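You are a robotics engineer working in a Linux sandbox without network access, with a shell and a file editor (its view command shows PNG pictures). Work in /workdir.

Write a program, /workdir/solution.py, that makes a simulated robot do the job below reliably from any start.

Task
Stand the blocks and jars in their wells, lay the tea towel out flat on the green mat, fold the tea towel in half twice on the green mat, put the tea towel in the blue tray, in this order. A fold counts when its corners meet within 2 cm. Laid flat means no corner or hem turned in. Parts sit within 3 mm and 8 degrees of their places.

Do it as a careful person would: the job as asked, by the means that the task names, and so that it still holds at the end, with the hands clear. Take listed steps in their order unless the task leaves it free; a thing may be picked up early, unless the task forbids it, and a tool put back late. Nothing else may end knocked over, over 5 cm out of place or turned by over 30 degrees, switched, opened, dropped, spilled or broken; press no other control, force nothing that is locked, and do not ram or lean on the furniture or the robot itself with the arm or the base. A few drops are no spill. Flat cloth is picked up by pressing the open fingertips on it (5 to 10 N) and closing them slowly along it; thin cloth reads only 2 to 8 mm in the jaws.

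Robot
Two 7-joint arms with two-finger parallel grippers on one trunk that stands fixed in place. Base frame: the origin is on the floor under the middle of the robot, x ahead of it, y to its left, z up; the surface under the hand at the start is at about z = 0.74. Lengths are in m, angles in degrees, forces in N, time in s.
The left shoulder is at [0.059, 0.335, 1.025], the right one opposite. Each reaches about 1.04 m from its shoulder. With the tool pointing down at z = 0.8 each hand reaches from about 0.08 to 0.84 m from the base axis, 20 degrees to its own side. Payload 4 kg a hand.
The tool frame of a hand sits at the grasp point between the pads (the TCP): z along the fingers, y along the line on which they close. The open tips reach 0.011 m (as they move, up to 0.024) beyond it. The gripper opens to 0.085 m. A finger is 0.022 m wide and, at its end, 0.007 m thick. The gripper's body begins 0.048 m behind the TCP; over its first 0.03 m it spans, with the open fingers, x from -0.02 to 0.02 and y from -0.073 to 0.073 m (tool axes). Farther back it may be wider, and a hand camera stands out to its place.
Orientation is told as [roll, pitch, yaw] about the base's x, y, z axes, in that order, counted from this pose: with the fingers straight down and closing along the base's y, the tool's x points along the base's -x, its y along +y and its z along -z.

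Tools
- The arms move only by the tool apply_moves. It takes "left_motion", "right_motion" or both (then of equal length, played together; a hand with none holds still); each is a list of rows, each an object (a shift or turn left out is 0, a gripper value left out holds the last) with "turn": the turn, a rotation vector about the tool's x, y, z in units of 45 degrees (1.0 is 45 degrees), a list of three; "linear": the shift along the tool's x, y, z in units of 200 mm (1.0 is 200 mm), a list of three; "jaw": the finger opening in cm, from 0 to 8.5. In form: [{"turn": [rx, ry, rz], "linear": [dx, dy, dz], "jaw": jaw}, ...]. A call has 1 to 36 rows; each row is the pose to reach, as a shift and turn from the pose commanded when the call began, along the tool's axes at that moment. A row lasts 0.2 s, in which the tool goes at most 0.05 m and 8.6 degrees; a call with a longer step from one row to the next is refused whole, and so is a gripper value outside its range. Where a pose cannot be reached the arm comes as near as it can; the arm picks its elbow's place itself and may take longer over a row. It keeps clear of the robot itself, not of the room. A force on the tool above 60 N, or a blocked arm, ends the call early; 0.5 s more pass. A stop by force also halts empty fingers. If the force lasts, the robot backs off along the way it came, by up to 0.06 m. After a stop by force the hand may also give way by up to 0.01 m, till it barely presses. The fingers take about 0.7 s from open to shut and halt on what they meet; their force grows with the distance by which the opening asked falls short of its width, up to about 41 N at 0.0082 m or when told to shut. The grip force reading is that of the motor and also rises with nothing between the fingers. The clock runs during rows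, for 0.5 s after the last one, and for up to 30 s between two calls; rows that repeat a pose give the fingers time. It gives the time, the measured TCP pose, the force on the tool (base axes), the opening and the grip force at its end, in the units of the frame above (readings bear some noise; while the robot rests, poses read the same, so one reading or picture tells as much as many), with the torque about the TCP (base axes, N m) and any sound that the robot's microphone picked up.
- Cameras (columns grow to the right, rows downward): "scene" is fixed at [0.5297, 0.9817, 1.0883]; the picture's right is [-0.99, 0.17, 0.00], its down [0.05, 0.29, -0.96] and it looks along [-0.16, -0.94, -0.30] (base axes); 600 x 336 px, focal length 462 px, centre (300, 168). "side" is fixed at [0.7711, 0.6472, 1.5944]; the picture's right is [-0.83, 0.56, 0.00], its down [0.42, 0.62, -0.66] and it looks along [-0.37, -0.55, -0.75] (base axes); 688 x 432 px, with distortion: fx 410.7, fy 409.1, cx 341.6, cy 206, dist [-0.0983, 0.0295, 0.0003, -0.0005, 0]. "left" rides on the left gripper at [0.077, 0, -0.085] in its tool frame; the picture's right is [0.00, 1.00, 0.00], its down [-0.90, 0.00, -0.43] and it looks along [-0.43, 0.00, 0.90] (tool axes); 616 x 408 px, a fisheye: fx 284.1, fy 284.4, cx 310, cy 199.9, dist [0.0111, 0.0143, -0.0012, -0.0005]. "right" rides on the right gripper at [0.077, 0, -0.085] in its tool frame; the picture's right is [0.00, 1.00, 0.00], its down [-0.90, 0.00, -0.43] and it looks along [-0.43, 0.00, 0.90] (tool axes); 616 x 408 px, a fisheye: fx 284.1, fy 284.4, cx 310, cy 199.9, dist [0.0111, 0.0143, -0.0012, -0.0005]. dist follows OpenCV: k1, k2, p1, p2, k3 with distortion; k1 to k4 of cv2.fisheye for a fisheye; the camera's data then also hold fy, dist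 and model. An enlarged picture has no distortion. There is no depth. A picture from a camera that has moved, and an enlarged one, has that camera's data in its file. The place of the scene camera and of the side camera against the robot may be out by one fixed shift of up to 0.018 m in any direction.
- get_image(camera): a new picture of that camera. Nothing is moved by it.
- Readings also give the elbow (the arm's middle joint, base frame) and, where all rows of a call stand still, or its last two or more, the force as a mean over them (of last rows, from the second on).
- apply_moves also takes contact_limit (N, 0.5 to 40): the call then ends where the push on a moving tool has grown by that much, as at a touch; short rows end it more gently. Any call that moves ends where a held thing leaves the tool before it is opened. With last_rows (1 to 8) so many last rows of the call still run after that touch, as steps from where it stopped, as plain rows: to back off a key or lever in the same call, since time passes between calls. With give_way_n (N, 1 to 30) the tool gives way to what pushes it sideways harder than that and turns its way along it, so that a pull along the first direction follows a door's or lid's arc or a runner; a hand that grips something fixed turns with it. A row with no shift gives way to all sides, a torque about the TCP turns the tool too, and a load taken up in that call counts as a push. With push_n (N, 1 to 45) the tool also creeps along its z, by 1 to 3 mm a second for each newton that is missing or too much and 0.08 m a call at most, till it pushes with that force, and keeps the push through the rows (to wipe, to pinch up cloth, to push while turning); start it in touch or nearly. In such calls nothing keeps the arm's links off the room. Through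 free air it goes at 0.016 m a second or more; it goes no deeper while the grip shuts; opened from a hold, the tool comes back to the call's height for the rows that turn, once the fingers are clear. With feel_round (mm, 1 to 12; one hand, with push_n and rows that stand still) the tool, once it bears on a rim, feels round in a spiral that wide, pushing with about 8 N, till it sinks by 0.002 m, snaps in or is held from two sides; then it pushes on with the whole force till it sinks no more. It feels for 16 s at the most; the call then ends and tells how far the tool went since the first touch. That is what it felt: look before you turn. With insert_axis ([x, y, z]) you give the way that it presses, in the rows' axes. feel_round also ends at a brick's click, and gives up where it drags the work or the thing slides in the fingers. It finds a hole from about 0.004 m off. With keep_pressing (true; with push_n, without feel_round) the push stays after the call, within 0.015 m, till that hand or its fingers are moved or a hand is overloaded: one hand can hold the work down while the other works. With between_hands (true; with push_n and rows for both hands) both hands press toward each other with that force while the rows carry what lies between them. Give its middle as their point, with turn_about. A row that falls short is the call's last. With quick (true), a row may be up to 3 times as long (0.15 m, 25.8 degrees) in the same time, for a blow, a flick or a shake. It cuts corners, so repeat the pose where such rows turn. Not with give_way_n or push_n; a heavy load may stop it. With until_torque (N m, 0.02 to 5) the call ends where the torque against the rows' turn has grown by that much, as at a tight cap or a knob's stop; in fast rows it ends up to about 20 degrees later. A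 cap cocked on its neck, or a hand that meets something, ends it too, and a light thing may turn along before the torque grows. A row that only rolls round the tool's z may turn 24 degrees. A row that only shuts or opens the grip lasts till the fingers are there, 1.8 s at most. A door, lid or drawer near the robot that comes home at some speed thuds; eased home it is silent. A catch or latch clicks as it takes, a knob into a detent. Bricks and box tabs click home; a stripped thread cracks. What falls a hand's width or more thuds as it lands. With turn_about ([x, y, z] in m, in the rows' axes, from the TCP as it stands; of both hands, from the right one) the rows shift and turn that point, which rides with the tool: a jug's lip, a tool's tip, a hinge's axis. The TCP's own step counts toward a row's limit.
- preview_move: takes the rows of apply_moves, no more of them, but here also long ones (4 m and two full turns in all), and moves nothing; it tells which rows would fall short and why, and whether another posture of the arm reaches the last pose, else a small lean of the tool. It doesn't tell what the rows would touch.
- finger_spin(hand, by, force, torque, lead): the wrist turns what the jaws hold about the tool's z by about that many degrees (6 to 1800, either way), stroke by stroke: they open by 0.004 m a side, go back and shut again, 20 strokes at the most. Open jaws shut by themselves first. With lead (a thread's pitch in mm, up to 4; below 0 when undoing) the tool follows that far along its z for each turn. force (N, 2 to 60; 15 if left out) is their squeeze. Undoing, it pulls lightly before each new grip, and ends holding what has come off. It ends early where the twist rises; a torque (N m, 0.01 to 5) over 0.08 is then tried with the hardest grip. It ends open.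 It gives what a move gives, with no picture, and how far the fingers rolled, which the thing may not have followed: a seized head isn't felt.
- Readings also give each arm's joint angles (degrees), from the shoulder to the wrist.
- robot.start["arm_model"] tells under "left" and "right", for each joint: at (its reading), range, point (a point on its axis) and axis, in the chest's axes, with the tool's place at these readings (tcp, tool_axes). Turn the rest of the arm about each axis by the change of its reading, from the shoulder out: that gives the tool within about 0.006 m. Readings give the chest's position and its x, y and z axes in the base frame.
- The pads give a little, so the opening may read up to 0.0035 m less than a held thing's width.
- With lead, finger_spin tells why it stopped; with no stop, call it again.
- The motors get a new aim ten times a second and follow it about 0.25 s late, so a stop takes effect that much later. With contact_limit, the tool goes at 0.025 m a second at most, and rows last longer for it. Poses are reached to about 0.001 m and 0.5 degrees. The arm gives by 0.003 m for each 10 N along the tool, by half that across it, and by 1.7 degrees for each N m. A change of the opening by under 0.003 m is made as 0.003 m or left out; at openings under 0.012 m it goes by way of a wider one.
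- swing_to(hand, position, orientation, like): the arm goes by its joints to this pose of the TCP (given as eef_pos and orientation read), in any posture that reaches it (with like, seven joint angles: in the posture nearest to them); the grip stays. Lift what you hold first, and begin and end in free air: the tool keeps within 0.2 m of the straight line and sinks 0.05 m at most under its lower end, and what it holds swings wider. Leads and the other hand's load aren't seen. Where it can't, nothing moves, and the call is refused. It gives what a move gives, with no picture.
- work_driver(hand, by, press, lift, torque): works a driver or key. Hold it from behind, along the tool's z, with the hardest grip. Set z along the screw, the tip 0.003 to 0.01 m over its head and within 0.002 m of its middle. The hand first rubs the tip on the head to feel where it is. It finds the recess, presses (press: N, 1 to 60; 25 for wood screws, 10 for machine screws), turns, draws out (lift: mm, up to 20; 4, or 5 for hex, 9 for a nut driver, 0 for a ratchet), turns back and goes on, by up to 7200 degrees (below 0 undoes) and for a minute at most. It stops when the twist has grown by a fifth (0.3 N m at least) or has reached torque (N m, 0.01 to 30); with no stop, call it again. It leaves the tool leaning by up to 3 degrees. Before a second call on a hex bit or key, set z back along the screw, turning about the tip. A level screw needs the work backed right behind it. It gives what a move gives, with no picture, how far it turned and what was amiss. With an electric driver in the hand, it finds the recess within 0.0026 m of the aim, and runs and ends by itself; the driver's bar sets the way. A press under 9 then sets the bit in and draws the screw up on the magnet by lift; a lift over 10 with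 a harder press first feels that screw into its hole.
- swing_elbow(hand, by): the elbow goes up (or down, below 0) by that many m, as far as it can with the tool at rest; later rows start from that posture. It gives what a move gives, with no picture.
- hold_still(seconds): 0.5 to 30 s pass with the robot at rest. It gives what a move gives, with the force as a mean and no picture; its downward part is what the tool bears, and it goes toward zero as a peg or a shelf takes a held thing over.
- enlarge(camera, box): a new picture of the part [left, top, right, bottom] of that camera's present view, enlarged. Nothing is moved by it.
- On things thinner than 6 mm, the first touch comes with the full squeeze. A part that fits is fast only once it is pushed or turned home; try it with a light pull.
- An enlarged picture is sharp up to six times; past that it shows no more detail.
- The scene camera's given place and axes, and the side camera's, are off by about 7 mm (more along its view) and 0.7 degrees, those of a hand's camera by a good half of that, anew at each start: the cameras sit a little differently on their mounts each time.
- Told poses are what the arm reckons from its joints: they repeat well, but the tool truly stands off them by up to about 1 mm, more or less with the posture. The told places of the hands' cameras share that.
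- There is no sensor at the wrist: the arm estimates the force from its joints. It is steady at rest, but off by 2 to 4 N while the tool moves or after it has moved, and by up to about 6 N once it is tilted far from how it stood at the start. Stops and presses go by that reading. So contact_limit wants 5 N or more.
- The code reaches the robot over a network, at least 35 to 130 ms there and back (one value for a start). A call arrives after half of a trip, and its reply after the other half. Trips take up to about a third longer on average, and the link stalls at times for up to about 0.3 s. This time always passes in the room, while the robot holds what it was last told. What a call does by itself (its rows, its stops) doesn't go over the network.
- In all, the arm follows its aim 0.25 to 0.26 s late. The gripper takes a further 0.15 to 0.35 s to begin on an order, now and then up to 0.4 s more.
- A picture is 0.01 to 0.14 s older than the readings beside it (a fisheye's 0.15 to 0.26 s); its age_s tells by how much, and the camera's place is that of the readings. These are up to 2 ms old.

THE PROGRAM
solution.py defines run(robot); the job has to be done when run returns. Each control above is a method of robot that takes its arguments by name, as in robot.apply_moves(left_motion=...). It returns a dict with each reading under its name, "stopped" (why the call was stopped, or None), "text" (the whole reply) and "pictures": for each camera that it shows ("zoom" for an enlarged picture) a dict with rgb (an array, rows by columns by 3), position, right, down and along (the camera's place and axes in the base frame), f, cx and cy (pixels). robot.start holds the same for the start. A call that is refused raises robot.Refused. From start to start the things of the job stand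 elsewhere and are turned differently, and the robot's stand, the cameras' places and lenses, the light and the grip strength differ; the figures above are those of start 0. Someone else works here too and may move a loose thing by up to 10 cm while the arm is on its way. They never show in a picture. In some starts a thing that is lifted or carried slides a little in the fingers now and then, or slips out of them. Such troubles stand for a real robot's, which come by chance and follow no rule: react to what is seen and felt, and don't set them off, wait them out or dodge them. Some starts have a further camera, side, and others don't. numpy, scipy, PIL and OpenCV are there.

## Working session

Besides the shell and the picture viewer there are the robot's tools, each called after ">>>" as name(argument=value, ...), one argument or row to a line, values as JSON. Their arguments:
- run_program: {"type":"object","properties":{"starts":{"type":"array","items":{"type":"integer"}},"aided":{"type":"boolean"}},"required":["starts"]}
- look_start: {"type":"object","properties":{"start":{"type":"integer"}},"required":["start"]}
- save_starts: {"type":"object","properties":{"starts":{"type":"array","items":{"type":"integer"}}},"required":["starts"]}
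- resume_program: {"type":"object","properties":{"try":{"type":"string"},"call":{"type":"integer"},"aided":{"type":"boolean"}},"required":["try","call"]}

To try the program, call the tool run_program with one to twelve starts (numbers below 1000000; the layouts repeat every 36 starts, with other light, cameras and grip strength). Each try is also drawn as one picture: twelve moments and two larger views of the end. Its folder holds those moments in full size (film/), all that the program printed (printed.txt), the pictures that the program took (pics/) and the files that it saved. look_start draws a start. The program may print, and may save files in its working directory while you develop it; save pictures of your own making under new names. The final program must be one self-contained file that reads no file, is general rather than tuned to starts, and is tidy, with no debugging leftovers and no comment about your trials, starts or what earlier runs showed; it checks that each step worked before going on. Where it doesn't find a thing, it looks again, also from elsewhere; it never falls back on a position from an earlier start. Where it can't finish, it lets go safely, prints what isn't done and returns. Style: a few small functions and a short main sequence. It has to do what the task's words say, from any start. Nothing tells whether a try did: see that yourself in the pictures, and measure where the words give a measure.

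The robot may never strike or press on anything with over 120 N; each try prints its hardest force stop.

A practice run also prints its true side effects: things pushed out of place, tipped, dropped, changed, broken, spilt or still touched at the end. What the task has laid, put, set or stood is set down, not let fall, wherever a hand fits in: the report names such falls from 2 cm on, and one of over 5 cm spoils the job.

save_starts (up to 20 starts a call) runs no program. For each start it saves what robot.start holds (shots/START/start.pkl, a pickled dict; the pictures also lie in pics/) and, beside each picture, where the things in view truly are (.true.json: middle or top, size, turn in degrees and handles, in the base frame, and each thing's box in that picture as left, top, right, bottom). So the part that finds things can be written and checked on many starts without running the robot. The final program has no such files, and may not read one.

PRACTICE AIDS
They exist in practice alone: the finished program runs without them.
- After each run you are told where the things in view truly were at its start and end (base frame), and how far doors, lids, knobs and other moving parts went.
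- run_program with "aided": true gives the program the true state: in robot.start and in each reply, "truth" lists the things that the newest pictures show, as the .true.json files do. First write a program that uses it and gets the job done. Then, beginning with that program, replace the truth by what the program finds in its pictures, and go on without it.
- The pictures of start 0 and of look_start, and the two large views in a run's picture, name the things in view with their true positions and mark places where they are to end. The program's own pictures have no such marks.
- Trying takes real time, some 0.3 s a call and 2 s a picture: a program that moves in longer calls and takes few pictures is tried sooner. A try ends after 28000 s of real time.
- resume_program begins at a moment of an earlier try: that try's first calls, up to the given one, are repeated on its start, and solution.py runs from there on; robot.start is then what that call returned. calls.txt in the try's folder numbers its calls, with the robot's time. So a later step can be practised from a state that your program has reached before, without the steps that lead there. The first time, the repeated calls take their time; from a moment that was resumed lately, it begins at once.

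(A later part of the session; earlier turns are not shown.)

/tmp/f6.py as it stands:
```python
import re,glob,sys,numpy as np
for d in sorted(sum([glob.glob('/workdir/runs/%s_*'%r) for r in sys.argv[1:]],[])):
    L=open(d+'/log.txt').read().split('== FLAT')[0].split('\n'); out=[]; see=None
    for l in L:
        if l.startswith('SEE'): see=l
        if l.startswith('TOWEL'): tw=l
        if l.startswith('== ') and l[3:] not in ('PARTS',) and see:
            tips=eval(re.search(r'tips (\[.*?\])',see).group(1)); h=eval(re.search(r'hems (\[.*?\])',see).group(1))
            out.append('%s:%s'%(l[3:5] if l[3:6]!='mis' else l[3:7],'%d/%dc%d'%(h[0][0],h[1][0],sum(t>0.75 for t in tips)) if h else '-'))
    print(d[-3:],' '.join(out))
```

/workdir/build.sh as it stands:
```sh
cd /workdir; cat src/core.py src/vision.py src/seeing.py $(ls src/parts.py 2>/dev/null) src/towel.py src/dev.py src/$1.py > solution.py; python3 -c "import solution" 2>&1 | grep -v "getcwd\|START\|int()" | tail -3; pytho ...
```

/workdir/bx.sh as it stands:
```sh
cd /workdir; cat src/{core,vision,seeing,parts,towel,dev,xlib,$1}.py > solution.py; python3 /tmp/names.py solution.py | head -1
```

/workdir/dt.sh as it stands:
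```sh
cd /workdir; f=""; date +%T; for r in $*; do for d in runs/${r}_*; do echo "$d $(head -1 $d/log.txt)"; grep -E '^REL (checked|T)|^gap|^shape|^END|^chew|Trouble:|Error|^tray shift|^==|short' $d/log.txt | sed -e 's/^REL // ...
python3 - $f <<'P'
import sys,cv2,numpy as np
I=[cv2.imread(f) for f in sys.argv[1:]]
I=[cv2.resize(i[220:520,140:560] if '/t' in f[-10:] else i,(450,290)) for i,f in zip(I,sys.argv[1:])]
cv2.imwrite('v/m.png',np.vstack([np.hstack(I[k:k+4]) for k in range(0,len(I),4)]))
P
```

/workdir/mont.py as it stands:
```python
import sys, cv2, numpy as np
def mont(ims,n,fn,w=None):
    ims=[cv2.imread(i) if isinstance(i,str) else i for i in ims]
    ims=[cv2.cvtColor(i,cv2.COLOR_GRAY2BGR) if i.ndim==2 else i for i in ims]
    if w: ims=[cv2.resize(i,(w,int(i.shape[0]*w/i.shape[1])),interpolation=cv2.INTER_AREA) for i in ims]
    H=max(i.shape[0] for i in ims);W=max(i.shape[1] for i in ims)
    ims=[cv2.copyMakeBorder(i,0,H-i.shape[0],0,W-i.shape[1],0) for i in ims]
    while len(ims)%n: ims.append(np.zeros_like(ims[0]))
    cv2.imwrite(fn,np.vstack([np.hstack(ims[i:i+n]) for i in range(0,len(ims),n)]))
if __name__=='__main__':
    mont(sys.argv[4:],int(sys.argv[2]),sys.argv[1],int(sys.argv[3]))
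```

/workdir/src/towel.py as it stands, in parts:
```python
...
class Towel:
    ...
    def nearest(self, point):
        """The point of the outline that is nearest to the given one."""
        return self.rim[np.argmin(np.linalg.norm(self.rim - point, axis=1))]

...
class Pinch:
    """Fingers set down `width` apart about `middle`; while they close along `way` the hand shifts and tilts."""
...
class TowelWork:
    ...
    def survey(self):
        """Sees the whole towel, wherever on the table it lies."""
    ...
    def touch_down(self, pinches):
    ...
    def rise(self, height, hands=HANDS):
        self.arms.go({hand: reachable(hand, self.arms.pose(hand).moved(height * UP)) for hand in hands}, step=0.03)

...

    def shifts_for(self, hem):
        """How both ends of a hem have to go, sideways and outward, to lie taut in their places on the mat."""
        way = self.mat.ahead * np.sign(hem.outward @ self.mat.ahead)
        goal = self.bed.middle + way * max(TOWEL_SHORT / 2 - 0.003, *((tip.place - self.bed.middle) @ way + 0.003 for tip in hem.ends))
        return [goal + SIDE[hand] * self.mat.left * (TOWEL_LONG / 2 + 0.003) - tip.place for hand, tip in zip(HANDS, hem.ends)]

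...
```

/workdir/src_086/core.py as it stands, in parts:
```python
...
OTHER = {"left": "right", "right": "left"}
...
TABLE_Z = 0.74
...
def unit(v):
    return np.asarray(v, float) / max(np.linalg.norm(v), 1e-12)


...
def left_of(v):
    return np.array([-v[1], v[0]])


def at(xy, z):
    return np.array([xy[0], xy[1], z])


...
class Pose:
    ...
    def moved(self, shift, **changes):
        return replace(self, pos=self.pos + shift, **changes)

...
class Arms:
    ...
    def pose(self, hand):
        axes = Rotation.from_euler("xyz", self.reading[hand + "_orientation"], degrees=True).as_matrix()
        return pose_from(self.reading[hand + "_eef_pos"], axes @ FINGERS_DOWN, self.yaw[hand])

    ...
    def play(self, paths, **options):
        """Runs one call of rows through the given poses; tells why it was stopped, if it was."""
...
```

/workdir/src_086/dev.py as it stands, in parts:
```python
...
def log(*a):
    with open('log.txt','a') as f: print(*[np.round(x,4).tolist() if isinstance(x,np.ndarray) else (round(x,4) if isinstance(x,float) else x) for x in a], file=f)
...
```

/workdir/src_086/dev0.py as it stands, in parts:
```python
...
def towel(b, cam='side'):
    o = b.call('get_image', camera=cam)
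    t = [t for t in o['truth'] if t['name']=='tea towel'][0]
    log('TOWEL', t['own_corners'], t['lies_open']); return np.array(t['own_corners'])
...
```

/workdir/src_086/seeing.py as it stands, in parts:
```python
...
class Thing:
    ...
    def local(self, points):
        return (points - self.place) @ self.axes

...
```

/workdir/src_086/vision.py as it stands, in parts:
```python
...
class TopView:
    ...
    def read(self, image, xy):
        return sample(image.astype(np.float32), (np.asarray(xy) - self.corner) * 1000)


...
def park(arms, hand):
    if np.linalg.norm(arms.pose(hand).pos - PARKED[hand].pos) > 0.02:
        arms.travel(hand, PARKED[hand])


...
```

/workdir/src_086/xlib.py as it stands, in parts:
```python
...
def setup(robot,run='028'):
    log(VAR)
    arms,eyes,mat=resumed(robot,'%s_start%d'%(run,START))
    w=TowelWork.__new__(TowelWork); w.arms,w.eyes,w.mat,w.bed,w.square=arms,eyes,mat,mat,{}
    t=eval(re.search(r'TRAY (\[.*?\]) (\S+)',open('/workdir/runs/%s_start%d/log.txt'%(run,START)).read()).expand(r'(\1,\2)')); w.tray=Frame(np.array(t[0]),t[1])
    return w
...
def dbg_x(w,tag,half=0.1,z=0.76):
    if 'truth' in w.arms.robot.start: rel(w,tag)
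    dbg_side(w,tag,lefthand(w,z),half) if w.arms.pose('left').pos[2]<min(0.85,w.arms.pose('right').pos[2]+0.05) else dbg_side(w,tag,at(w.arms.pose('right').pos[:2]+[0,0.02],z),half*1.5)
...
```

```bash
cd /workdir; bash dt.sh 091
```

```text
11:37:27
runs/091_start251 {'pics': 1, 'out': 0.036, 'lean': 40, 'x0': 0.095}
checked [[8 1 6] [-4 3 2] [-5 -1 1] [2 -2 0]] at [266 111] spread 14 w 84.7 85.1
END 0 0 3.8
T pinched [[8 0 6] [-4 3 2] [-6 0 1] [2 -2 0]] at [270 117] spread 14 w 84.7 3.8
T rim [[6 -3 6] [-4 4 2] [-4 0 1] [2 0 0]] at [268 -62] spread 12 w 84.7 3.5
tray shift [-2 0]
T mid [[4 -6 9] [-2 4 6] [-4 0 5] [2 2 4]] at [258 -222] spread 13 w 84.7 3.5
T down [[4 -6 10] [-2 5 6] [-4 1 5] [3 1 4]] at [258 -269] spread 13 w 84.7 3.5
T off [[4 -6 11] [-2 5 6] [-4 1 5] [3 1 4]] at [258 -269] spread 13 w 84.7 80.5
gap [3.6 6.9]
T home [[4 -7 10] [-2 4 6] [-5 1 5] [2 1 4]] at [264 -168] spread 13 w 84.7 85.1
gap [7.1 6.3]
shape [6.8 6.1] [4 7 6 7] 1
gap [7.1 6.3]
== DONE
```

View /workdir/v/m.png

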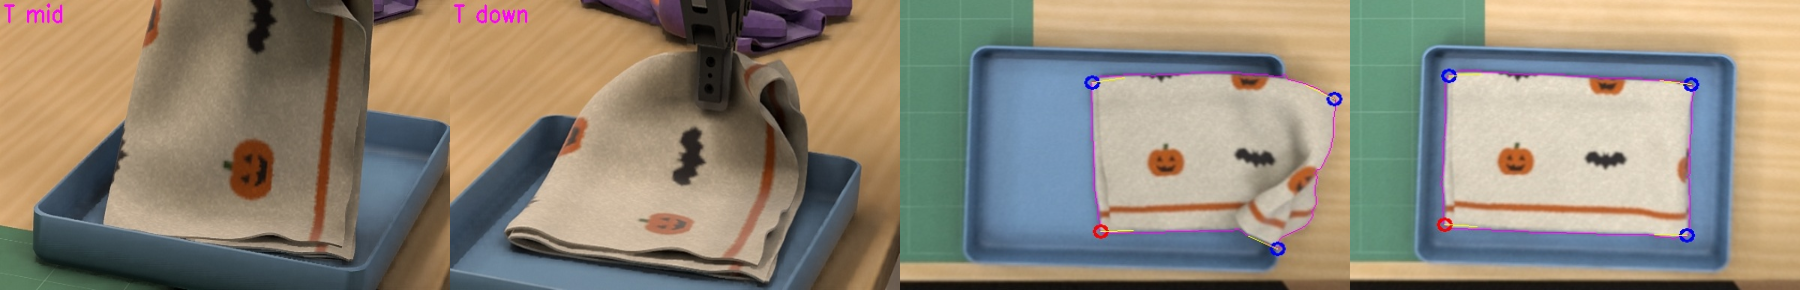

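```bash
cd /workdir; cp -r src src_091; for s in 242 261; do echo "--- $s"; grep -B7 '^TROUBLE' runs/087_start$s/log.txt | cut -c1-190; done; echo; echo "--- 253"; grep -nE '^==|^SEE|^TOWEL' runs/087_start253/log.txt | cut -c1-150 | tail -24
```

```text
--- 242
TOWEL [[670 61 741] [679 222 741] [539 269 741] [627 149 796]] 0.23 0.817 | 01 161 23 158 12 147 30 112
# 34 swing_to 4s 86.2 l [0.4499 0.5502 0.9698] [-0.1 0.2 180.0] F[-3.1 -2.0 0.2] w0.0851 g0 e[0.2 0.41 1.41]  
# 35 swing_to 5s 90.1 r [0.6716 0.0906 0.8998] [-2.2 11.1 176.6] F[2.4 -1.0 -0.6] w0.0851 g0 e[0.36 -0.11 1.22]  
# 36 mv 2s 91.6 r [0.6717 0.0908 0.8229] [-0.9 8.9 176.8] F[1.4 0.4 -1.0] w0.0483 g0 e[0.38 -0.1 1.18]  
# 37 mv 4s 92.6 r [0.6717 0.0906 0.7734] [0.1 8.0 176.6] F[0.6 0.1 -1.0] w0.0483 g0 e[0.38 -0.09 1.15]  
# 38 mv 7s 93.8 r [0.6721 0.0902 0.7653] [-0.1 8.0 176.6] F[0.4 -1.3 2.3] w0.0483 g0 e[0.38 -0.09 1.15]  
# 39 mv 23s 97.5 r [0.6748 0.092 0.7677] [-0.5 8.4 176.5] F[0.1 -1.3 7.4] w0.0000 g34 e[0.38 -0.09 1.15]  
TROUBLE the right hand has no cloth
--
# 96 enlarge 2s    
SEE 96 area 0.12 tips [-1.44, 0.39, 0.09, -0.36, -0.9] motifs 2 hems [] cut
TOWEL [[545 65 741] [493 -37 999] [490 -105 811] [447 -74 880]] 0.13 1.031 | 01 282 23 87 12 199 30 219
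# 97 swing_to 14s 213.3 l [0.5262 0.0716 0.8991] [0.1 0.0 -172.3] F[-1.2 0.8 -0.3] w0.0851 g0 e[0.29 0.21 1.36]  
# 98 mv 10s 214.8 l [0.5252 0.0727 0.8227] [0.1 -0.1 -172.3] F[-1.4 1.6 0.0] w0.0483 g0 e[0.32 0.2 1.33]  
# 99 mv 5s 215.5 l [0.5253 0.0726 0.823] [0.1 0.0 -172.3] F[-1.5 1.7 0.1] w0.0483 g0 e[0.31 0.2 1.33]  ['left hand out of reach, approached as far as the arm can: row 1 (row 1: the arm would
# 100 mv 6s 216.5 l [0.5253 0.0726 0.8228] [0.1 0.0 -172.3] F[-1.4 1.7 0.1] w0.0483 g0 e[0.31 0.2 1.33]  ['left hand out of reach, approached as far as the arm can: row 2 (row 2: the arm wou
TROUBLE the arm did not arrive (fell short)
--
# 215 mv 1s 468.4 l [0.7009 0.368 0.9003] [0.0 -0.2 176.8] F[-0.2 -1.2 -2.3] w0.0403 g0 e[0.4 0.36 1.28]  
# 216 swing_to 2s 470.6 l [0.5531 0.1697 1.0479] [0.0 0.0 -179.8] F[-0.8 -0.1 -1.8] w0.0403 g0 e[0.26 0.27 1.39]  
# 217 mv 1s 471.9 l [0.5539 0.1708 1.048] [0.1 0.0 -179.8] F[-1.2 0.1 -0.6] w0.0851 g0 e[0.26 0.27 1.39]  
# 218 enlarge 1s    
SEE 218 area 1.01 tips [0.63, 1.15, 1.15, 1.15] motifs 15 hems [(12, 458), (6, 453)] 
TOWEL [[716 398 741] [717 -56 743] [403 -56 741] [402 395 752]] 1.0 0.752 | 01 454 23 451 12 314 30 314
== slide
TROUBLE the towel does not lie flat
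--- 261
# 50 mv 14s 116.6 r [0.4626 0.094 0.7665] [-0.6 -0.1 138.9] F[-1.5 1.1 7.2] w0.0009 g24 e[0.3 -0.09 1.27]  
# 51 mv 8s 117.9 r [0.462 0.0926 0.8815] [-0.1 0.0 138.9] F[0.6 0.5 -0.6] w0.0009 g24 e[0.27 -0.12 1.32]  
# 52 mv 12s 120.3 l [0.3403 0.3369 1.0142] [0.0 -9.9 179.8] F[0.3 -0.5 0.3] w0.0025 g26 e[0.11 0.33 1.44] | r [0.3391 -0.0238 1.015] [0.1 0.2 179.9] F[-1.7 -0.2 -0.2] w0.0009 g24 e[0.16 -0.2
# 53 mv 12s 122.4 l [0.3414 0.3704 1.0145] [0.0 -9.9 180.0] F[-0.8 -1.2 -0.6] w0.0028 g26 e[0.11 0.33 1.44] | r [0.3397 -0.0567 1.0148] [0.1 0.2 179.9] F[-1.7 1.1 -0.2] w0.0000 g16 e[0.14 -0
taut 0.4271
# 54 mv 4s 123.2 l [0.3413 0.3655 1.0142] [-0.1 -9.9 179.9] F[-0.3 0.4 0.0] w0.0028 g26 e[0.11 0.33 1.44] | r [0.3396 -0.0519 1.0141] [0.1 0.1 179.9] F[-1.5 -0.3 0.8] w0.0000 g17 e[0.14 -0.2
# 55 mv 32s 128.8 l [0.7002 0.3647 0.7716] [0.3 -0.1 -179.9] F[-0.7 -0.6 0.9] w0.0025 g26 e[0.43 0.33 1.23] | r [0.7 -0.0532 0.7714] [0.1 0.0 179.9] F[-3.3 0.4 1.4] w0.0000 g17 e[0.43 -0.18 
TROUBLE the right hand has no cloth
--
# 210 mv 1s 430.7 l [0.2602 0.3518 0.9002] [-0.1 -11.7 174.6] F[0.2 0.1 -1.1] w0.0403 g0 e[0.12 0.34 1.44]  
# 211 swing_to 3s 433.5 l [0.4026 0.1203 1.0484] [-0.1 0.0 -180.0] F[0.7 0.9 -1.3] w0.0403 g0 e[0.15 0.29 1.43]  
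# 212 mv 2s 434.9 l [0.4021 0.1204 1.0484] [-0.1 0.0 180.0] F[0.6 0.6 -0.9] w0.0853 g0 e[0.15 0.29 1.43]  
# 213 enlarge 1s    
SEE 213 area 1.01 tips [1.15, 1.15, 1.12, -0.28] motifs 15 hems [(12, 455), (9, 453)] 
TOWEL [[556 -77 741] [560 375 746] [249 383 741] [256 -59 741]] 1.0 0.748 | 01 452 23 442 12 311 30 300
== slide
TROUBLE the towel does not lie flat

--- 253
118:SEE 100 area 0.93 tips [-0.32, 0.16, 1.15, 0.91] motifs 15 hems [(30, 416), (29, 432)] 
119:TOWEL [[631 -71 741] [609 374 742] [338 368 741] [333 -41 741]] 0.9 0.771 | 01 445 23 409 12 271 30 299
120:== relay
130:SEE 109 area 0.91 tips [0.07, 0.8, 1.15, -0.34] motifs 15 hems [(35, 420), (31, 425)] 
131:TOWEL [[611 -44 741] [594 393 742] [316 395 741] [319 -10 741]] 0.91 0.758 | 01 437 23 405 12 278 30 293
132:== miss
155:SEE 130 area 0.79 tips [0.66, 1.0, 0.02, 1.11] motifs 10 hems [(49, 396), (23, 415)] cut
156:TOWEL [[268 -37 744] [258 338 749] [476 361 752] [479 -23 753]] 0.78 0.772 | 01 375 23 384 12 219 30 211
159:SEE 132 area 0.79 tips [0.75, 1.0, 0.01, 1.12] motifs 10 hems [(51, 391), (23, 416)] 
160:TOWEL [[268 -37 744] [258 338 749] [476 361 752] [479 -23 753]] 0.78 0.772 | 01 375 23 384 12 219 30 211
161:== turn
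171:SEE 141 area 0.78 tips [0.73, 1.03, 0.17, -0.41] motifs 10 hems [(46, 395), (28, 418)] cut
172:TOWEL [[275 -35 744] [259 338 750] [478 377 751] [484 -13 753]] 0.77 0.773 | 01 373 23 390 12 222 30 210
175:SEE 143 area 0.78 tips [0.61, 1.01, 0.19, -0.1] motifs 10 hems [(47, 393), (29, 413)] 
176:TOWEL [[275 -35 744] [259 338 750] [478 377 751] [484 -13 753]] 0.77 0.773 | 01 373 23 390 12 222 30 210
177:== miss
187:SEE 152 area 0.78 tips [0.55, 1.0, 0.04, -0.38] motifs 10 hems [(45, 396), (38, 411)] 
188:TOWEL [[281 -29 744] [260 343 750] [478 386 751] [489 -5 753]] 0.77 0.773 | 01 372 23 391 12 222 30 209
189:== miss
212:SEE 173 area 0.99 tips [1.12, 1.1, 1.1, -0.35] motifs 15 hems [(7, 453), (12, 442)] cut
213:TOWEL [[330 -62 742] [328 386 751] [637 399 748] [631 -43 748]] 0.99 0.754 | 01 448 23 442 12 309 30 301
216:SEE 175 area 1.00 tips [1.11, 1.1, 1.15, -0.38] motifs 15 hems [(7, 453), (12, 449)] 
217:TOWEL [[330 -62 742] [328 386 751] [637 399 748] [631 -43 748]] 0.99 0.754 | 01 448 23 442 12 309 30 301
218:== relay
```

```bash
cd /workdir; python3 mont.py v/m.png 6 320 $(ls runs/087_start253/t*.jpg | tail -8) $(ls runs/087_start274/t*.jpg | tail -6 | head -4) $(ls runs/087_start261/t*.jpg | head -3) $(ls runs/087_start261/t*.jpg | tail -3) $(ls runs/087_start242/t*.jpg | head -6)
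```

```text
(no output)
```

View /workdir/v/m.png

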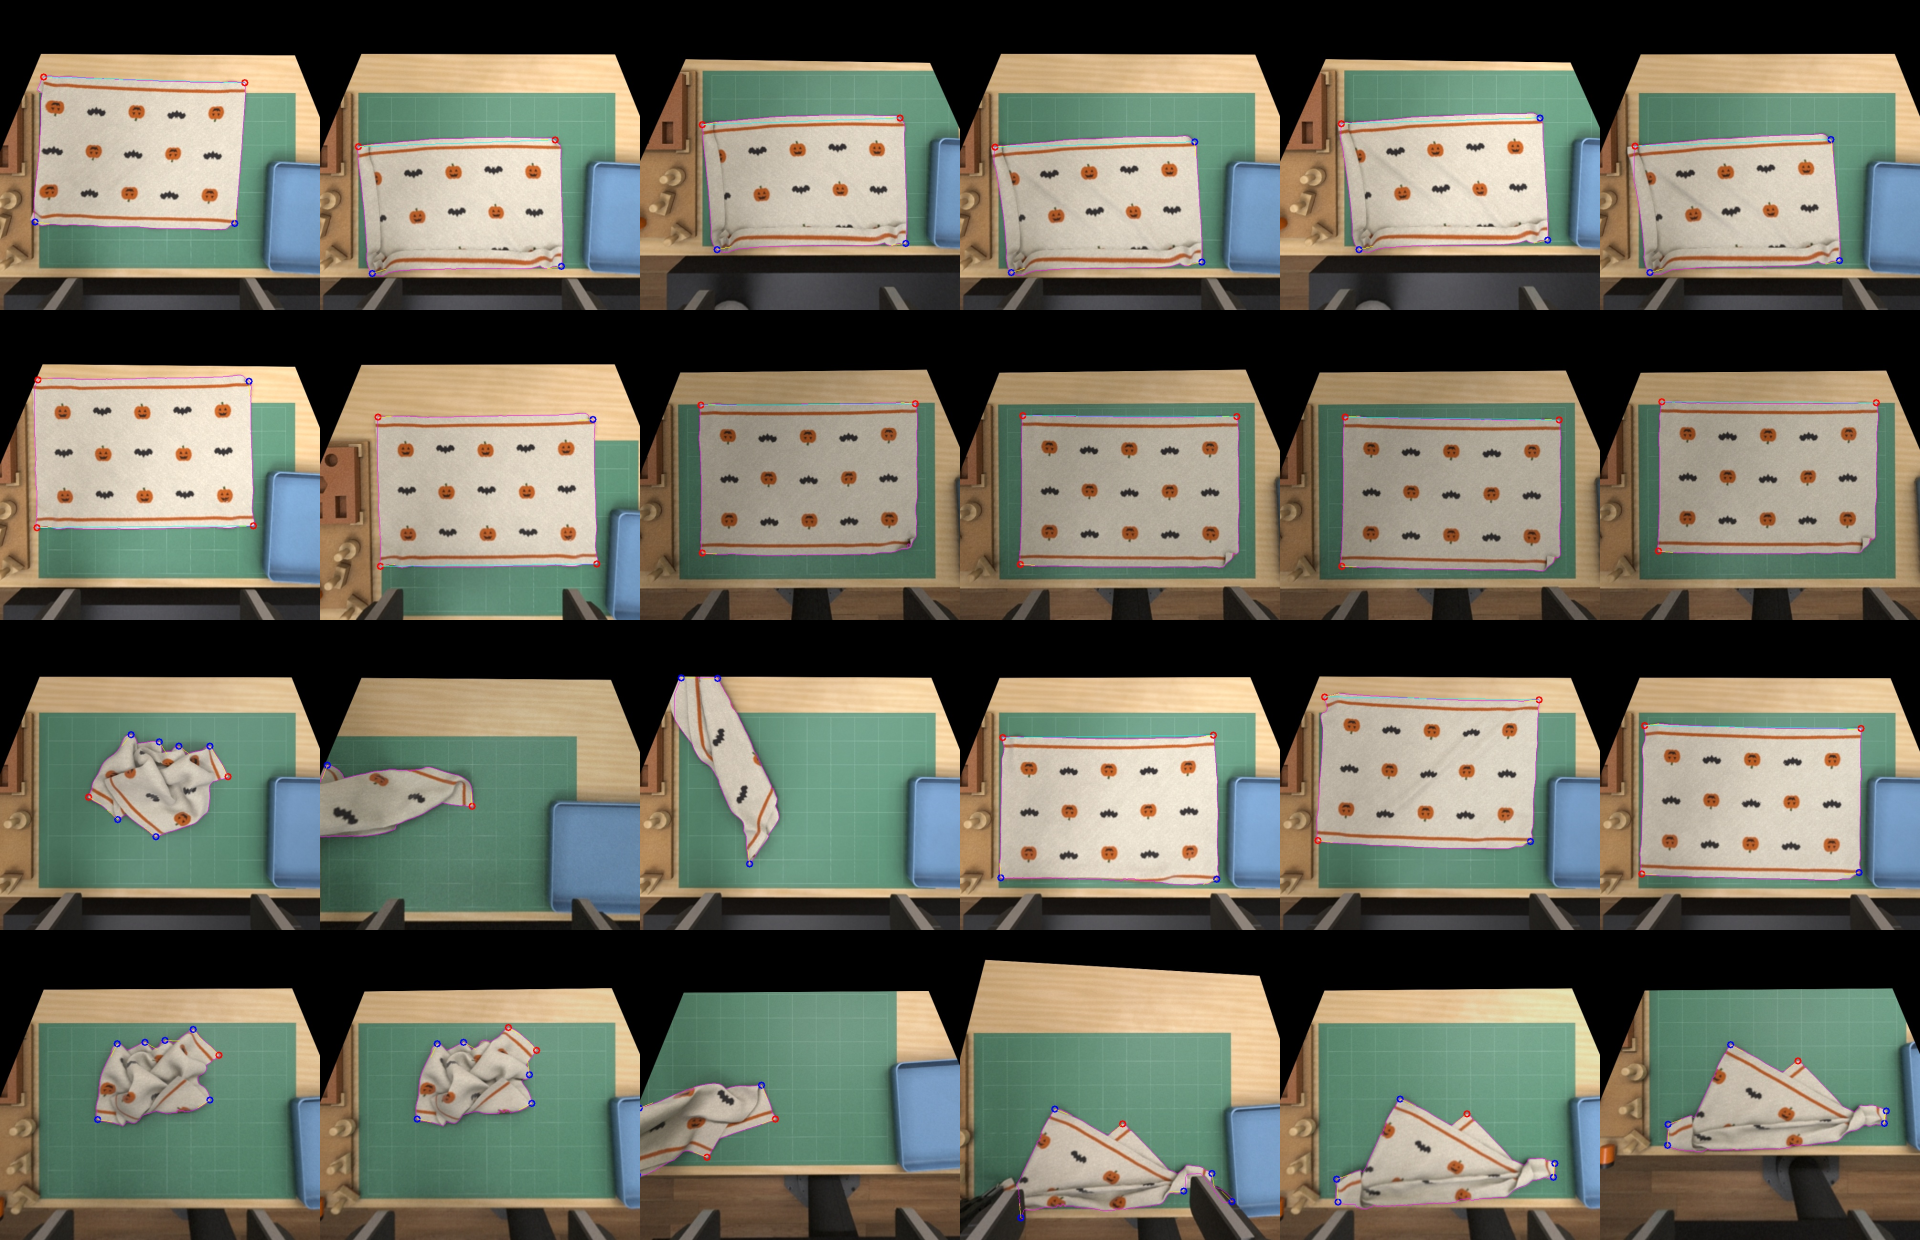

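```bash
cd /workdir; for r in 083 084 085 086 087; do python3 /tmp/f6.py $r; done | grep -vE '^[0-9]+ pu:[0-9]/[0-9]c4( sl:[0-9]/[0-9]c4)*$' | cut -c1-260; sed -n 160,171p runs/087_start253/log.txt | cut -c1-140;  sed -n 177,187p runs/087_start253/log.txt | cut -c1-140; grep -n "MAT_SIZE =" src/*.py
```

```text
218 pu:- pu:- la:- wi:39/12c2 sl:22/12c2 sl:18/12c2 sl:16/8c3 la:16/8c3 la:- sl:9/10c3 sl:7/11c3 tu:8/9c4 wi:3/54c3 sl:3/45c3
224 pu:- la:16/40c2 wi:18/31c2 sl:19/30c2 sl:5/29c2 wi:4/29c2 sl:4/30c2 sl:4/29c2 la:4/29c2 wi:10/50c4 sl:11/54c3 la:5/52c3 la:- No:3/9c4
226 pu:- sl:3/9c4 No:2/7c4
229 pu:- la:31/9c3 sl:3/8c4 No:2/8c4
230 pu:- la:- mish:48/105c2 pu:- sl:30/19c2 la:30/19c2 wi:34/30c2 sl:34/31c2 la:34/32c2 la:- wi:53/24c4 sl:31/25c3 sl:29/25c3 sl:28/25c4
231 pu:- sl:3/8c4 No:1/6c4
236 mish:- pu:- pu:- sl:2/11c4 sl:2/10c4 tu:1/8c4 la:8/57c2 wi:33/8c3 sl:35/6c3 la:35/7c3 la:- No:3/8c4
237 pu:- la:- sl:24/25c2 sl:22/15c3 wi:21/14c3 sl:20/13c3 wi:20/13c3 sl:20/13c3 la:20/13c3 la:- la:- pu:- mish:- pu:-
238 pu:- la:- la:- sl:2/9c4 No:2/8c4
242 mish:- pu:- la:2/36c3 sl:2/10c4 No:2/9c4
245 pu:- sl:2/9c4 No:2/7c4
247 pu:- la:34/9c2 wi:37/29c3 sl:38/29c3 la:34/29c2 la:- tu:8/3c4 la:- sl:2/12c4 sl:1/7c4 No:1/6c4
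248 pu:3/15c4 sl:1/9c4 sl:1/8c4
249 pu:3/24c3 sl:3/9c4 sl:2/6c4
250 pu:44/35c1 re:34/41c2 wi:36/42c2 sl:33/37c2 miss:34/37c2 wi:36/39c2 sl:35/36c2 miss:36/37c2 tu:- la:29/25c3 sl:27/25c3 sl:27/24c3 re:35/28c3 wi:-
252 pu:- la:30/5c3 re:9/3c4 sl:9/3c4 tu:52/8c3 re:2/8c4 sl:1/7c4
253 pu:3/35c3 re:3/9c4 sl:4/8c4
254 pu:- la:82/43c3 re:- la:19/9c3 sl:17/11c2 sl:9/9c3 sl:8/8c3
256 pu:- la:- la:- la:- la:- la:- la:- la:- pu:- la:- la:- la:- la:- la:- la:- la:- pu:- la:- la:- la:-
257 pu:3/7c3 sl:- la:2/7c4 sl:5/6c4
258 pu:60/19c3 re:5/11c4 sl:2/11c4 sl:2/8c4
248 pu:17/30c2 sl:14/18c2 sl:15/7c3 re:1/7c4 sl:1/7c4
253 pu:4/31c4 re:7/8c4 sl:7/8c4
261 pu:2/18c4 sl:2/10c4 sl:1/10c4 sl:1/9c4
263 pu:40/31c2 re:39/42c2 miss:40/46c2 tu:- la:61/44c2 re:64/44c2 wi:39/43c4 sl:31/29c4 wi:29/29c3 sl:29/30c3 sl:28/30c3
264 pu:7/10c4 sl:3/8c4 sl:3/7c4
269 pu:- pu:- pu:- la:76/70c2 re:- la:58/37c2 re:47/34c3 wi:31/38c3 sl:27/6c4
271 pu:- pu:2/12c4 sl:1/9c4 sl:1/8c4 tu:6/58c2 re:22/3c2 sl:17/3c3 sl:8/3c4 tu:45/9c3 re:1/11c4 sl:1/9c4
274 pu:- la:- la:2/9c4
275 pu:3/17c4 sl:2/23c3 sl:2/22c3 re:10/22c3 sl:16/22c2 sl:14/19c2 miss:13/23c2 tu:8/67c2 re:32/2c3 miss:13/2c4 tu:71/11c2
279 pu:12/11c3 sl:10/8c3 sl:10/8c3 sl:10/7c3
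280 mish:- pu:- pu:- pu:33/13c3 mish:- pu:- pu:9/9c3 sl:1/9c4 tu:11/62c2 re:25/3c3 sl:20/3c3
282 mish:- pu:39/10c3 re:23/7c2 sl:21/7c3 sl:22/6c3 miss:21/7c3 tu:54/20c1 wi:55/4c2 re:8/3c4 sl:6/2c4 tu:58/7c2
242 mish:- pu:- la:2/32c4 re:1/10c4 sl:1/7c4
245 pu:4/10c4 sl:2/9c4 sl:1/8c4
249 pu:- la:- la:12/8c3 sl:12/6c3 sl:2/6c4
253 pu:3/11c4 sl:2/7c4
255 pu:12/10c3 sl:12/7c3 sl:12/7c3 re:12/8c3 sl:12/6c3 sl:12/6c3 miss:12/7c3
261 pu:- pu:31/29c2 re:11/36c3 miss:26/29c3 mish:- mish:- pu:-
274 pu:- la:51/55c2 re:71/36c3 re:41/19c3 wi:37/16c3 sl:34/16c3 miss:35/16c3
242 mish:- pu:- mish:- pu:- pu:12/11c3 sl:0/11c4 sl:12/6c3
245 pu:3/16c4 sl:2/16c4 sl:4/10c4 sl:2/14c3 re:5/9c4
249 pu:- pu:86/26c2 re:3/12c4 sl:1/11c4 sl:1/7c4
253 pu:30/10c3 re:30/29c2 miss:35/31c2 tu:51/23c2 miss:47/29c1 miss:45/38c1 re:7/12c3
261 mish:- pu:- pu:18/18c2 sl:23/9c2 sl:22/9c2 re:12/15c3 sl:12/9c3
274 pu:- pu:18/9c3 sl:22/8c3 sl:21/8c3 re:21/8c3 sl:20/8c3 sl:20/8c3
279 pu:4/8c4 sl:12/8c3 sl:12/6c3 re:12/7c3 sl:12/7c3 sl:12/6c3 wi:2/6c4
TOWEL [[268 -37 744] [258 338 749] [476 361 752] [479 -23 753]] 0.78 0.772 | 01 375 23 384 12 219 30 211
== turn
# 133 swing_to 2s 288.4 l [0.4643 0.3429 0.8999] [-1.7 -0.2 -178.0] F[2.0 -0.3 1.2] w0.0850 g0 e[0.23 0.33 1.41]  
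# 134 mv 2s 289.9 l [0.4653 0.3425 0.8287] [-2.4 0.0 -178.1] F[0.7 0.3 0.2] w0.0140 g0 e[0.27 0.33 1.39]  
# 135 mv 2s 290.8 l [0.4651 0.3421 0.7787] [-1.9 0.0 -178.1] F[0.6 0.3 1.0] w0.0144 g0 e[0.31 0.33 1.36]  
# 136 mv 3s 292.0 l [0.4648 0.3427 0.7682] [-1.9 0.0 -178.1] F[0.3 0.2 1.7] w0.0144 g0 e[0.32 0.33 1.36]  
# 137 mv 16s 296.8 l [0.4642 0.3749 0.7571] [-1.9 0.0 -178.4] F[0.4 -7.1 6.3] w0.0827 g0 e[0.33 0.36 1.35]  
# 138 mv 5s 298.3 l [0.4634 0.3781 0.8156] [-1.9 0.1 -178.2] F[0.4 -0.2 -0.9] w0.0842 g0 e[0.28 0.36 1.38]  
# 139 mv 1s 299.3 l [0.4637 0.3783 0.9005] [-1.9 0.3 -178.2] F[1.6 0.5 -0.8] w0.0842 g0 e[0.22 0.35 1.41]  
# 140 swing_to 3s 301.9 l [0.4028 0.1197 1.049] [0.1 0.0 179.9] F[1.2 0.7 -0.5] w0.0842 g0 e[0.15 0.29 1.43]  
# 141 enlarge 2s    
SEE 141 area 0.78 tips [0.73, 1.03, 0.17, -0.41] motifs 10 hems [(46, 395), (28, 418)] cut
== miss
# 144 swing_to 3s 305.7 l [0.4645 0.3439 0.8996] [-1.7 -0.3 -179.9] F[0.8 -0.3 0.6] w0.0842 g0 e[0.23 0.33 1.41]  
# 145 mv 2s 307.1 l [0.4651 0.3435 0.8289] [-2.4 0.2 179.7] F[0.5 0.1 0.6] w0.0137 g0 e[0.27 0.33 1.39]  
# 146 mv 1s 308.1 l [0.4654 0.3433 0.779] [-1.9 0.0 -179.8] F[0.1 1.3 0.6] w0.0137 g0 e[0.31 0.33 1.36]  
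# 147 mv 3s 309.2 l [0.4643 0.3442 0.7679] [-1.9 0.0 179.7] F[1.3 -0.2 2.0] w0.0137 g0 e[0.32 0.33 1.36]  
# 148 mv 17s 314.0 l [0.4646 0.3767 0.7574] [-2.1 0.1 179.8] F[0.8 -4.9 4.3] w0.0846 g0 e[0.33 0.36 1.35]  
# 149 mv 3s 315.0 l [0.4645 0.379 0.8159] [-1.9 0.1 179.9] F[1.1 -0.5 -1.3] w0.0846 g0 e[0.28 0.36 1.38]  
# 150 mv 2s 316.1 l [0.4643 0.3787 0.9006] [-1.9 0.1 179.9] F[0.5 -0.1 -0.6] w0.0846 g0 e[0.22 0.35 1.41]  
# 151 swing_to 3s 318.7 l [0.4026 0.119 1.0491] [0.2 0.1 -179.8] F[1.3 1.0 -1.3] w0.0846 g0 e[0.15 0.29 1.43]  
# 152 enlarge 1s    
SEE 152 area 0.78 tips [0.55, 1.0, 0.04, -0.38] motifs 10 hems [(45, 396), (38, 411)] 
src/vision.py:5:MAT_SIZE = np.array([0.37, 0.54])
```

```bash
cd /workdir; python3 - <<'E'
p='src/towel.py'; s=open(p).read()
a='''    def shifts_for(self, hem):'''
s=s.replace(a,'''    def roll_out(self, towel, hem):
        """Presses just inside a hem's worst spot and draws the cloth inward; what is turned under stays and rolls out."""
        edge = towel.nearest(hem.worst)
        outward = unit(hem.worst - edge)
        along = left_of(outward)
        hand = "left" if self.bed.local(hem.worst)[1] > 0 else "right"
        park(self.arms, OTHER[hand])
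        start = edge - VAR['s'] * outward + 0.012 * (unit(towel.middle - edge) @ along) * along
        self.touch_down({hand: Pinch(start, along, width=0.014, level=TABLE_Z + 0.002)})
        dbg_x(self, 'press', 0.07)
        self.arms.play({hand: [self.arms.pose(hand).moved(at(-outward * shift, 0))
                               for shift in (0, 0, 0, *np.linspace(0, 2 * hem.fault + 0.015, 14))]}, push_n=5)
        dbg_x(self, 'rolled', 0.1)
        self.rise(0.06, [hand])

'''+a)
open(p,'w').write(s)
E
cat > src/e19.py <<'E'
VAR=dict(pics=1,s=0.011)
def run(robot):
    try:
        w=setup(robot,'087'); towel=w.survey()
        for _ in range(3):
            if not towel.hems: break
            hem=max(towel.hems,key=lambda h:h.fault); log('worst',hem.worst,towel.nearest(hem.worst))
            w.roll_out(towel,hem); towel=w.survey()
    except Exception as e:
        import traceback; log(traceback.format_exc()[-300:])
E
bash bx.sh e19
```

```text
undefined {}
```

>>> resume_program(
  try="087_start253",
  call=100,
  aided=true,
)

```text
start 253: the program ran to its end; ended at 246 s after 18 calls; force stops 0; side effects: none; picture: runs/092_start253/film.png
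truly, at the start (base frame, m): round printing block middle [0.368, 0.435, 0.769], turned -90.0 degrees; square printing block middle [0.224, 0.579, 0.764], turned 111.0 degrees; oblong printing block middle [0.315, 0.454, 0.769], turned -106.0 degrees; three-sided printing block middle [0.251, 0.422, 0.769], turned 173.0 degrees; six-sided printing block middle [0.335, 0.606, 0.764], turned -56.0 degrees; ink jar middle [0.349, 0.543, 0.77], turned -133.0 degrees; ink jar middle [0.272, 0.51, 0.77], turned 5.0 degrees; tea towel middle [0.428, 0.127, 0.759], its own corners [[0.486, -0.002, 0.741], [0.491, 0.15, 0.742], [0.338, 0.188, 0.741], [0.368, 0.06, 0.745]], 25% lying open; green mat top [0.403, 0.12, 0.74], turned -90.0 degrees; linen tray top [0.331, -0.222, 0.744], turned -93.0 degrees; printing block holder middle [0.498, 0.495, 0.758], turned -90.0 degrees; printing set board middle [0.413, 0.495, 0.748], turned -90.0 degrees; blue tray middle [0.331, -0.222, 0.755], turned -93.0 degrees
truly, at the end (base frame, m): round printing block middle [0.368, 0.435, 0.769], turned -90.0 degrees; square printing block middle [0.224, 0.579, 0.764], turned 111.0 degrees; oblong printing block middle [0.315, 0.454, 0.769], turned -106.0 degrees; three-sided printing block middle [0.251, 0.422, 0.769], turned 173.0 degrees; six-sided printing block middle [0.335, 0.606, 0.764], turned -56.0 degrees; ink jar middle [0.349, 0.543, 0.77], turned -133.0 degrees; ink jar middle [0.272, 0.51, 0.77], turned 5.0 degrees; tea towel middle [0.47, 0.147, 0.744], its own corners [[0.631, -0.071, 0.741], [0.558, 0.354, 0.741], [0.352, 0.344, 0.741], [0.333, -0.041, 0.741]], 81% lying open; green mat top [0.403, 0.12, 0.74], turned -90.0 degrees; linen tray top [0.331, -0.222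, 0.744], turned -93.0 degrees; blue tray middle [0.331, -0.222, 0.755], turned -93.0 degrees; purple t-shirt middle [0.41, -0.78, 0.762], its own corners (two of the hem, then the upper outer ends) [[0.359, -0.803, 0.743], [0.414, -0.774, 0.742], [0.442, -0.842, 0.741], [0.366, -0.665, 0.741]], the middle of its top edge [0.455, -0.745, 0.742], 22% lying open
```

```bash
cd /workdir; d=runs/092_start253; grep -E '^SEE|^TOWEL|^worst|Error|Trouble' $d/log.txt | cut -c1-150; python3 mont.py v/m.png 4 480 $(ls $d/t*.jpg | tail -4) $(ls $d/s*.jpg)
```

```text
SEE 5 area 0.93 tips [-0.38, 0.23, 1.15, 0.9] motifs 15 hems [(30, 415), (30, 431)] 
TOWEL [[631 -71 741] [609 374 742] [338 368 741] [333 -41 741]] 0.9 0.771 | 01 445 23 409 12 271 30 299
worst [0.4756, 0.3899] [0.4682, 0.3608]
SEE 18 area 0.82 tips [0.01, 0.06, -0.08, 0.67, 1.15, -0.41, 0.92] motifs 15 hems [] 
TOWEL [[631 -71 741] [558 354 741] [352 344 741] [333 -41 741]] 0.81 0.772 | 01 431 23 385 12 206 30 299
```

View /workdir/v/m.png

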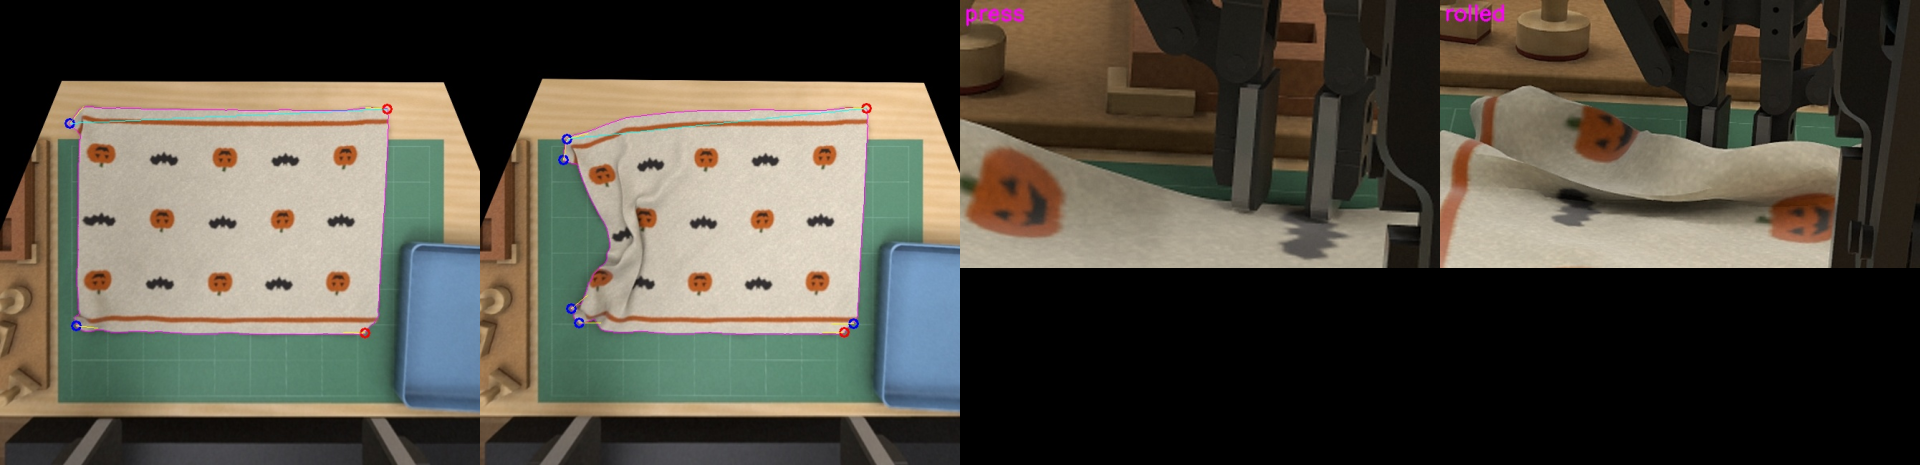

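```bash
cd /workdir; cat > src/e19.py <<'E'
VAR=dict(pics=1,s=0.011)
def run(robot):
    try:
        w=setup(robot,'087'); towel=w.survey(); A=w.arms
        hem=max(towel.hems,key=lambda h:h.fault); edge=towel.nearest(hem.worst); outward=unit(hem.worst-edge); log(edge,outward)
        outward=w.mat.left; mid=towel.edge(towel.middle,outward)
        w.touch_down({'left':Pinch(mid-0.10*outward,w.mat.ahead,width=0.08)})
        A.play({'left':[A.pose('left').moved(at(-outward*s,0)) for s in (0,0,0,*np.linspace(0,0.08,14))]},push_n=5)
        dbg_x(w,'rolled',0.2); w.rise(0.06,['left']); t2=w.survey()
        w.touch_down({'right':Pinch(towel.edge(towel.middle,-outward)+0.04*outward,w.mat.ahead,width=0.08)})
        A.play({'right':[A.pose('right').moved(at(-outward*s,0)) for s in (0,0,0,*np.linspace(0,0.08,14))]},push_n=5)
        w.rise(0.06,['right']); t2=w.survey()
    except Exception as e:
        import traceback; log(traceback.format_exc()[-300:])
E
bash bx.sh e19
```

```text
undefined {}
```

>>> resume_program(
  try="087_start253",
  call=100,
  aided=true,
)

```text
start 253: the program ran to its end; ended at 266 s after 28 calls; force stops 0; side effects: none; picture: runs/093_start253/film.png
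truly, at the start (base frame, m): round printing block middle [0.368, 0.435, 0.769], turned -90.0 degrees; square printing block middle [0.224, 0.579, 0.764], turned 111.0 degrees; oblong printing block middle [0.315, 0.454, 0.769], turned -106.0 degrees; three-sided printing block middle [0.251, 0.422, 0.769], turned 173.0 degrees; six-sided printing block middle [0.335, 0.606, 0.764], turned -56.0 degrees; ink jar middle [0.349, 0.543, 0.77], turned -133.0 degrees; ink jar middle [0.272, 0.51, 0.77], turned 5.0 degrees; tea towel middle [0.428, 0.127, 0.759], its own corners [[0.486, -0.002, 0.741], [0.491, 0.15, 0.742], [0.338, 0.188, 0.741], [0.368, 0.06, 0.745]], 25% lying open; green mat top [0.403, 0.12, 0.74], turned -90.0 degrees; linen tray top [0.331, -0.222, 0.744], turned -93.0 degrees; printing block holder middle [0.498, 0.495, 0.758], turned -90.0 degrees; printing set board middle [0.413, 0.495, 0.748], turned -90.0 degrees; blue tray middle [0.331, -0.222, 0.755], turned -93.0 degrees
truly, at the end (base frame, m): round printing block middle [0.368, 0.435, 0.769], turned -90.0 degrees; square printing block middle [0.224, 0.579, 0.764], turned 111.0 degrees; oblong printing block middle [0.315, 0.454, 0.769], turned -106.0 degrees; three-sided printing block middle [0.251, 0.422, 0.769], turned 173.0 degrees; six-sided printing block middle [0.335, 0.606, 0.764], turned -56.0 degrees; ink jar middle [0.349, 0.543, 0.77], turned -133.0 degrees; ink jar middle [0.272, 0.51, 0.77], turned 5.0 degrees; tea towel middle [0.476, 0.085, 0.742], its own corners [[0.632, -0.147, 0.741], [0.628, 0.305, 0.742], [0.318, 0.295, 0.741], [0.341, -0.099, 0.746]], 94% lying open; green mat top [0.403, 0.12, 0.74], turned -90.0 degrees; linen tray top [0.326, -0.248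, 0.744], turned -98.0 degrees; blue tray middle [0.326, -0.248, 0.755], turned -98.0 degrees; purple t-shirt middle [0.41, -0.78, 0.762], its own corners (two of the hem, then the upper outer ends) [[0.359, -0.803, 0.743], [0.414, -0.774, 0.742], [0.442, -0.842, 0.741], [0.366, -0.665, 0.741]], the middle of its top edge [0.455, -0.745, 0.742], 22% lying open
```

```bash
cd /workdir; d=runs/093_start253; grep -E '^SEE|^TOWEL|^worst|Error|Trouble' $d/log.txt | cut -c1-150; python3 mont.py v/m.png 4 480 $(ls $d/t*.jpg | tail -3) $(ls $d/s*.jpg)
```

```text
SEE 5 area 0.93 tips [-0.35, 0.15, 1.15, 0.85] motifs 15 hems [(30, 415), (30, 433)] 
TOWEL [[631 -71 741] [609 374 742] [338 368 741] [333 -41 741]] 0.9 0.771 | 01 445 23 409 12 271 30 299
SEE 17 area 0.80 tips [-0.37, 1.15, 1.15, -0.39, 0.94] motifs 13 hems [] 
TOWEL [[631 -72 741] [628 306 742] [322 283 743] [333 -41 741]] 0.79 0.774 | 01 378 23 324 12 306 30 299
SEE 28 area 0.96 tips [1.1, 0.94, 1.15, 1.15] motifs 15 hems [(18, 414), (9, 451)] 
TOWEL [[632 -147 741] [628 305 742] [318 295 741] [341 -99 746]] 0.94 0.764 | 01 452 23 394 12 310 30 294
```

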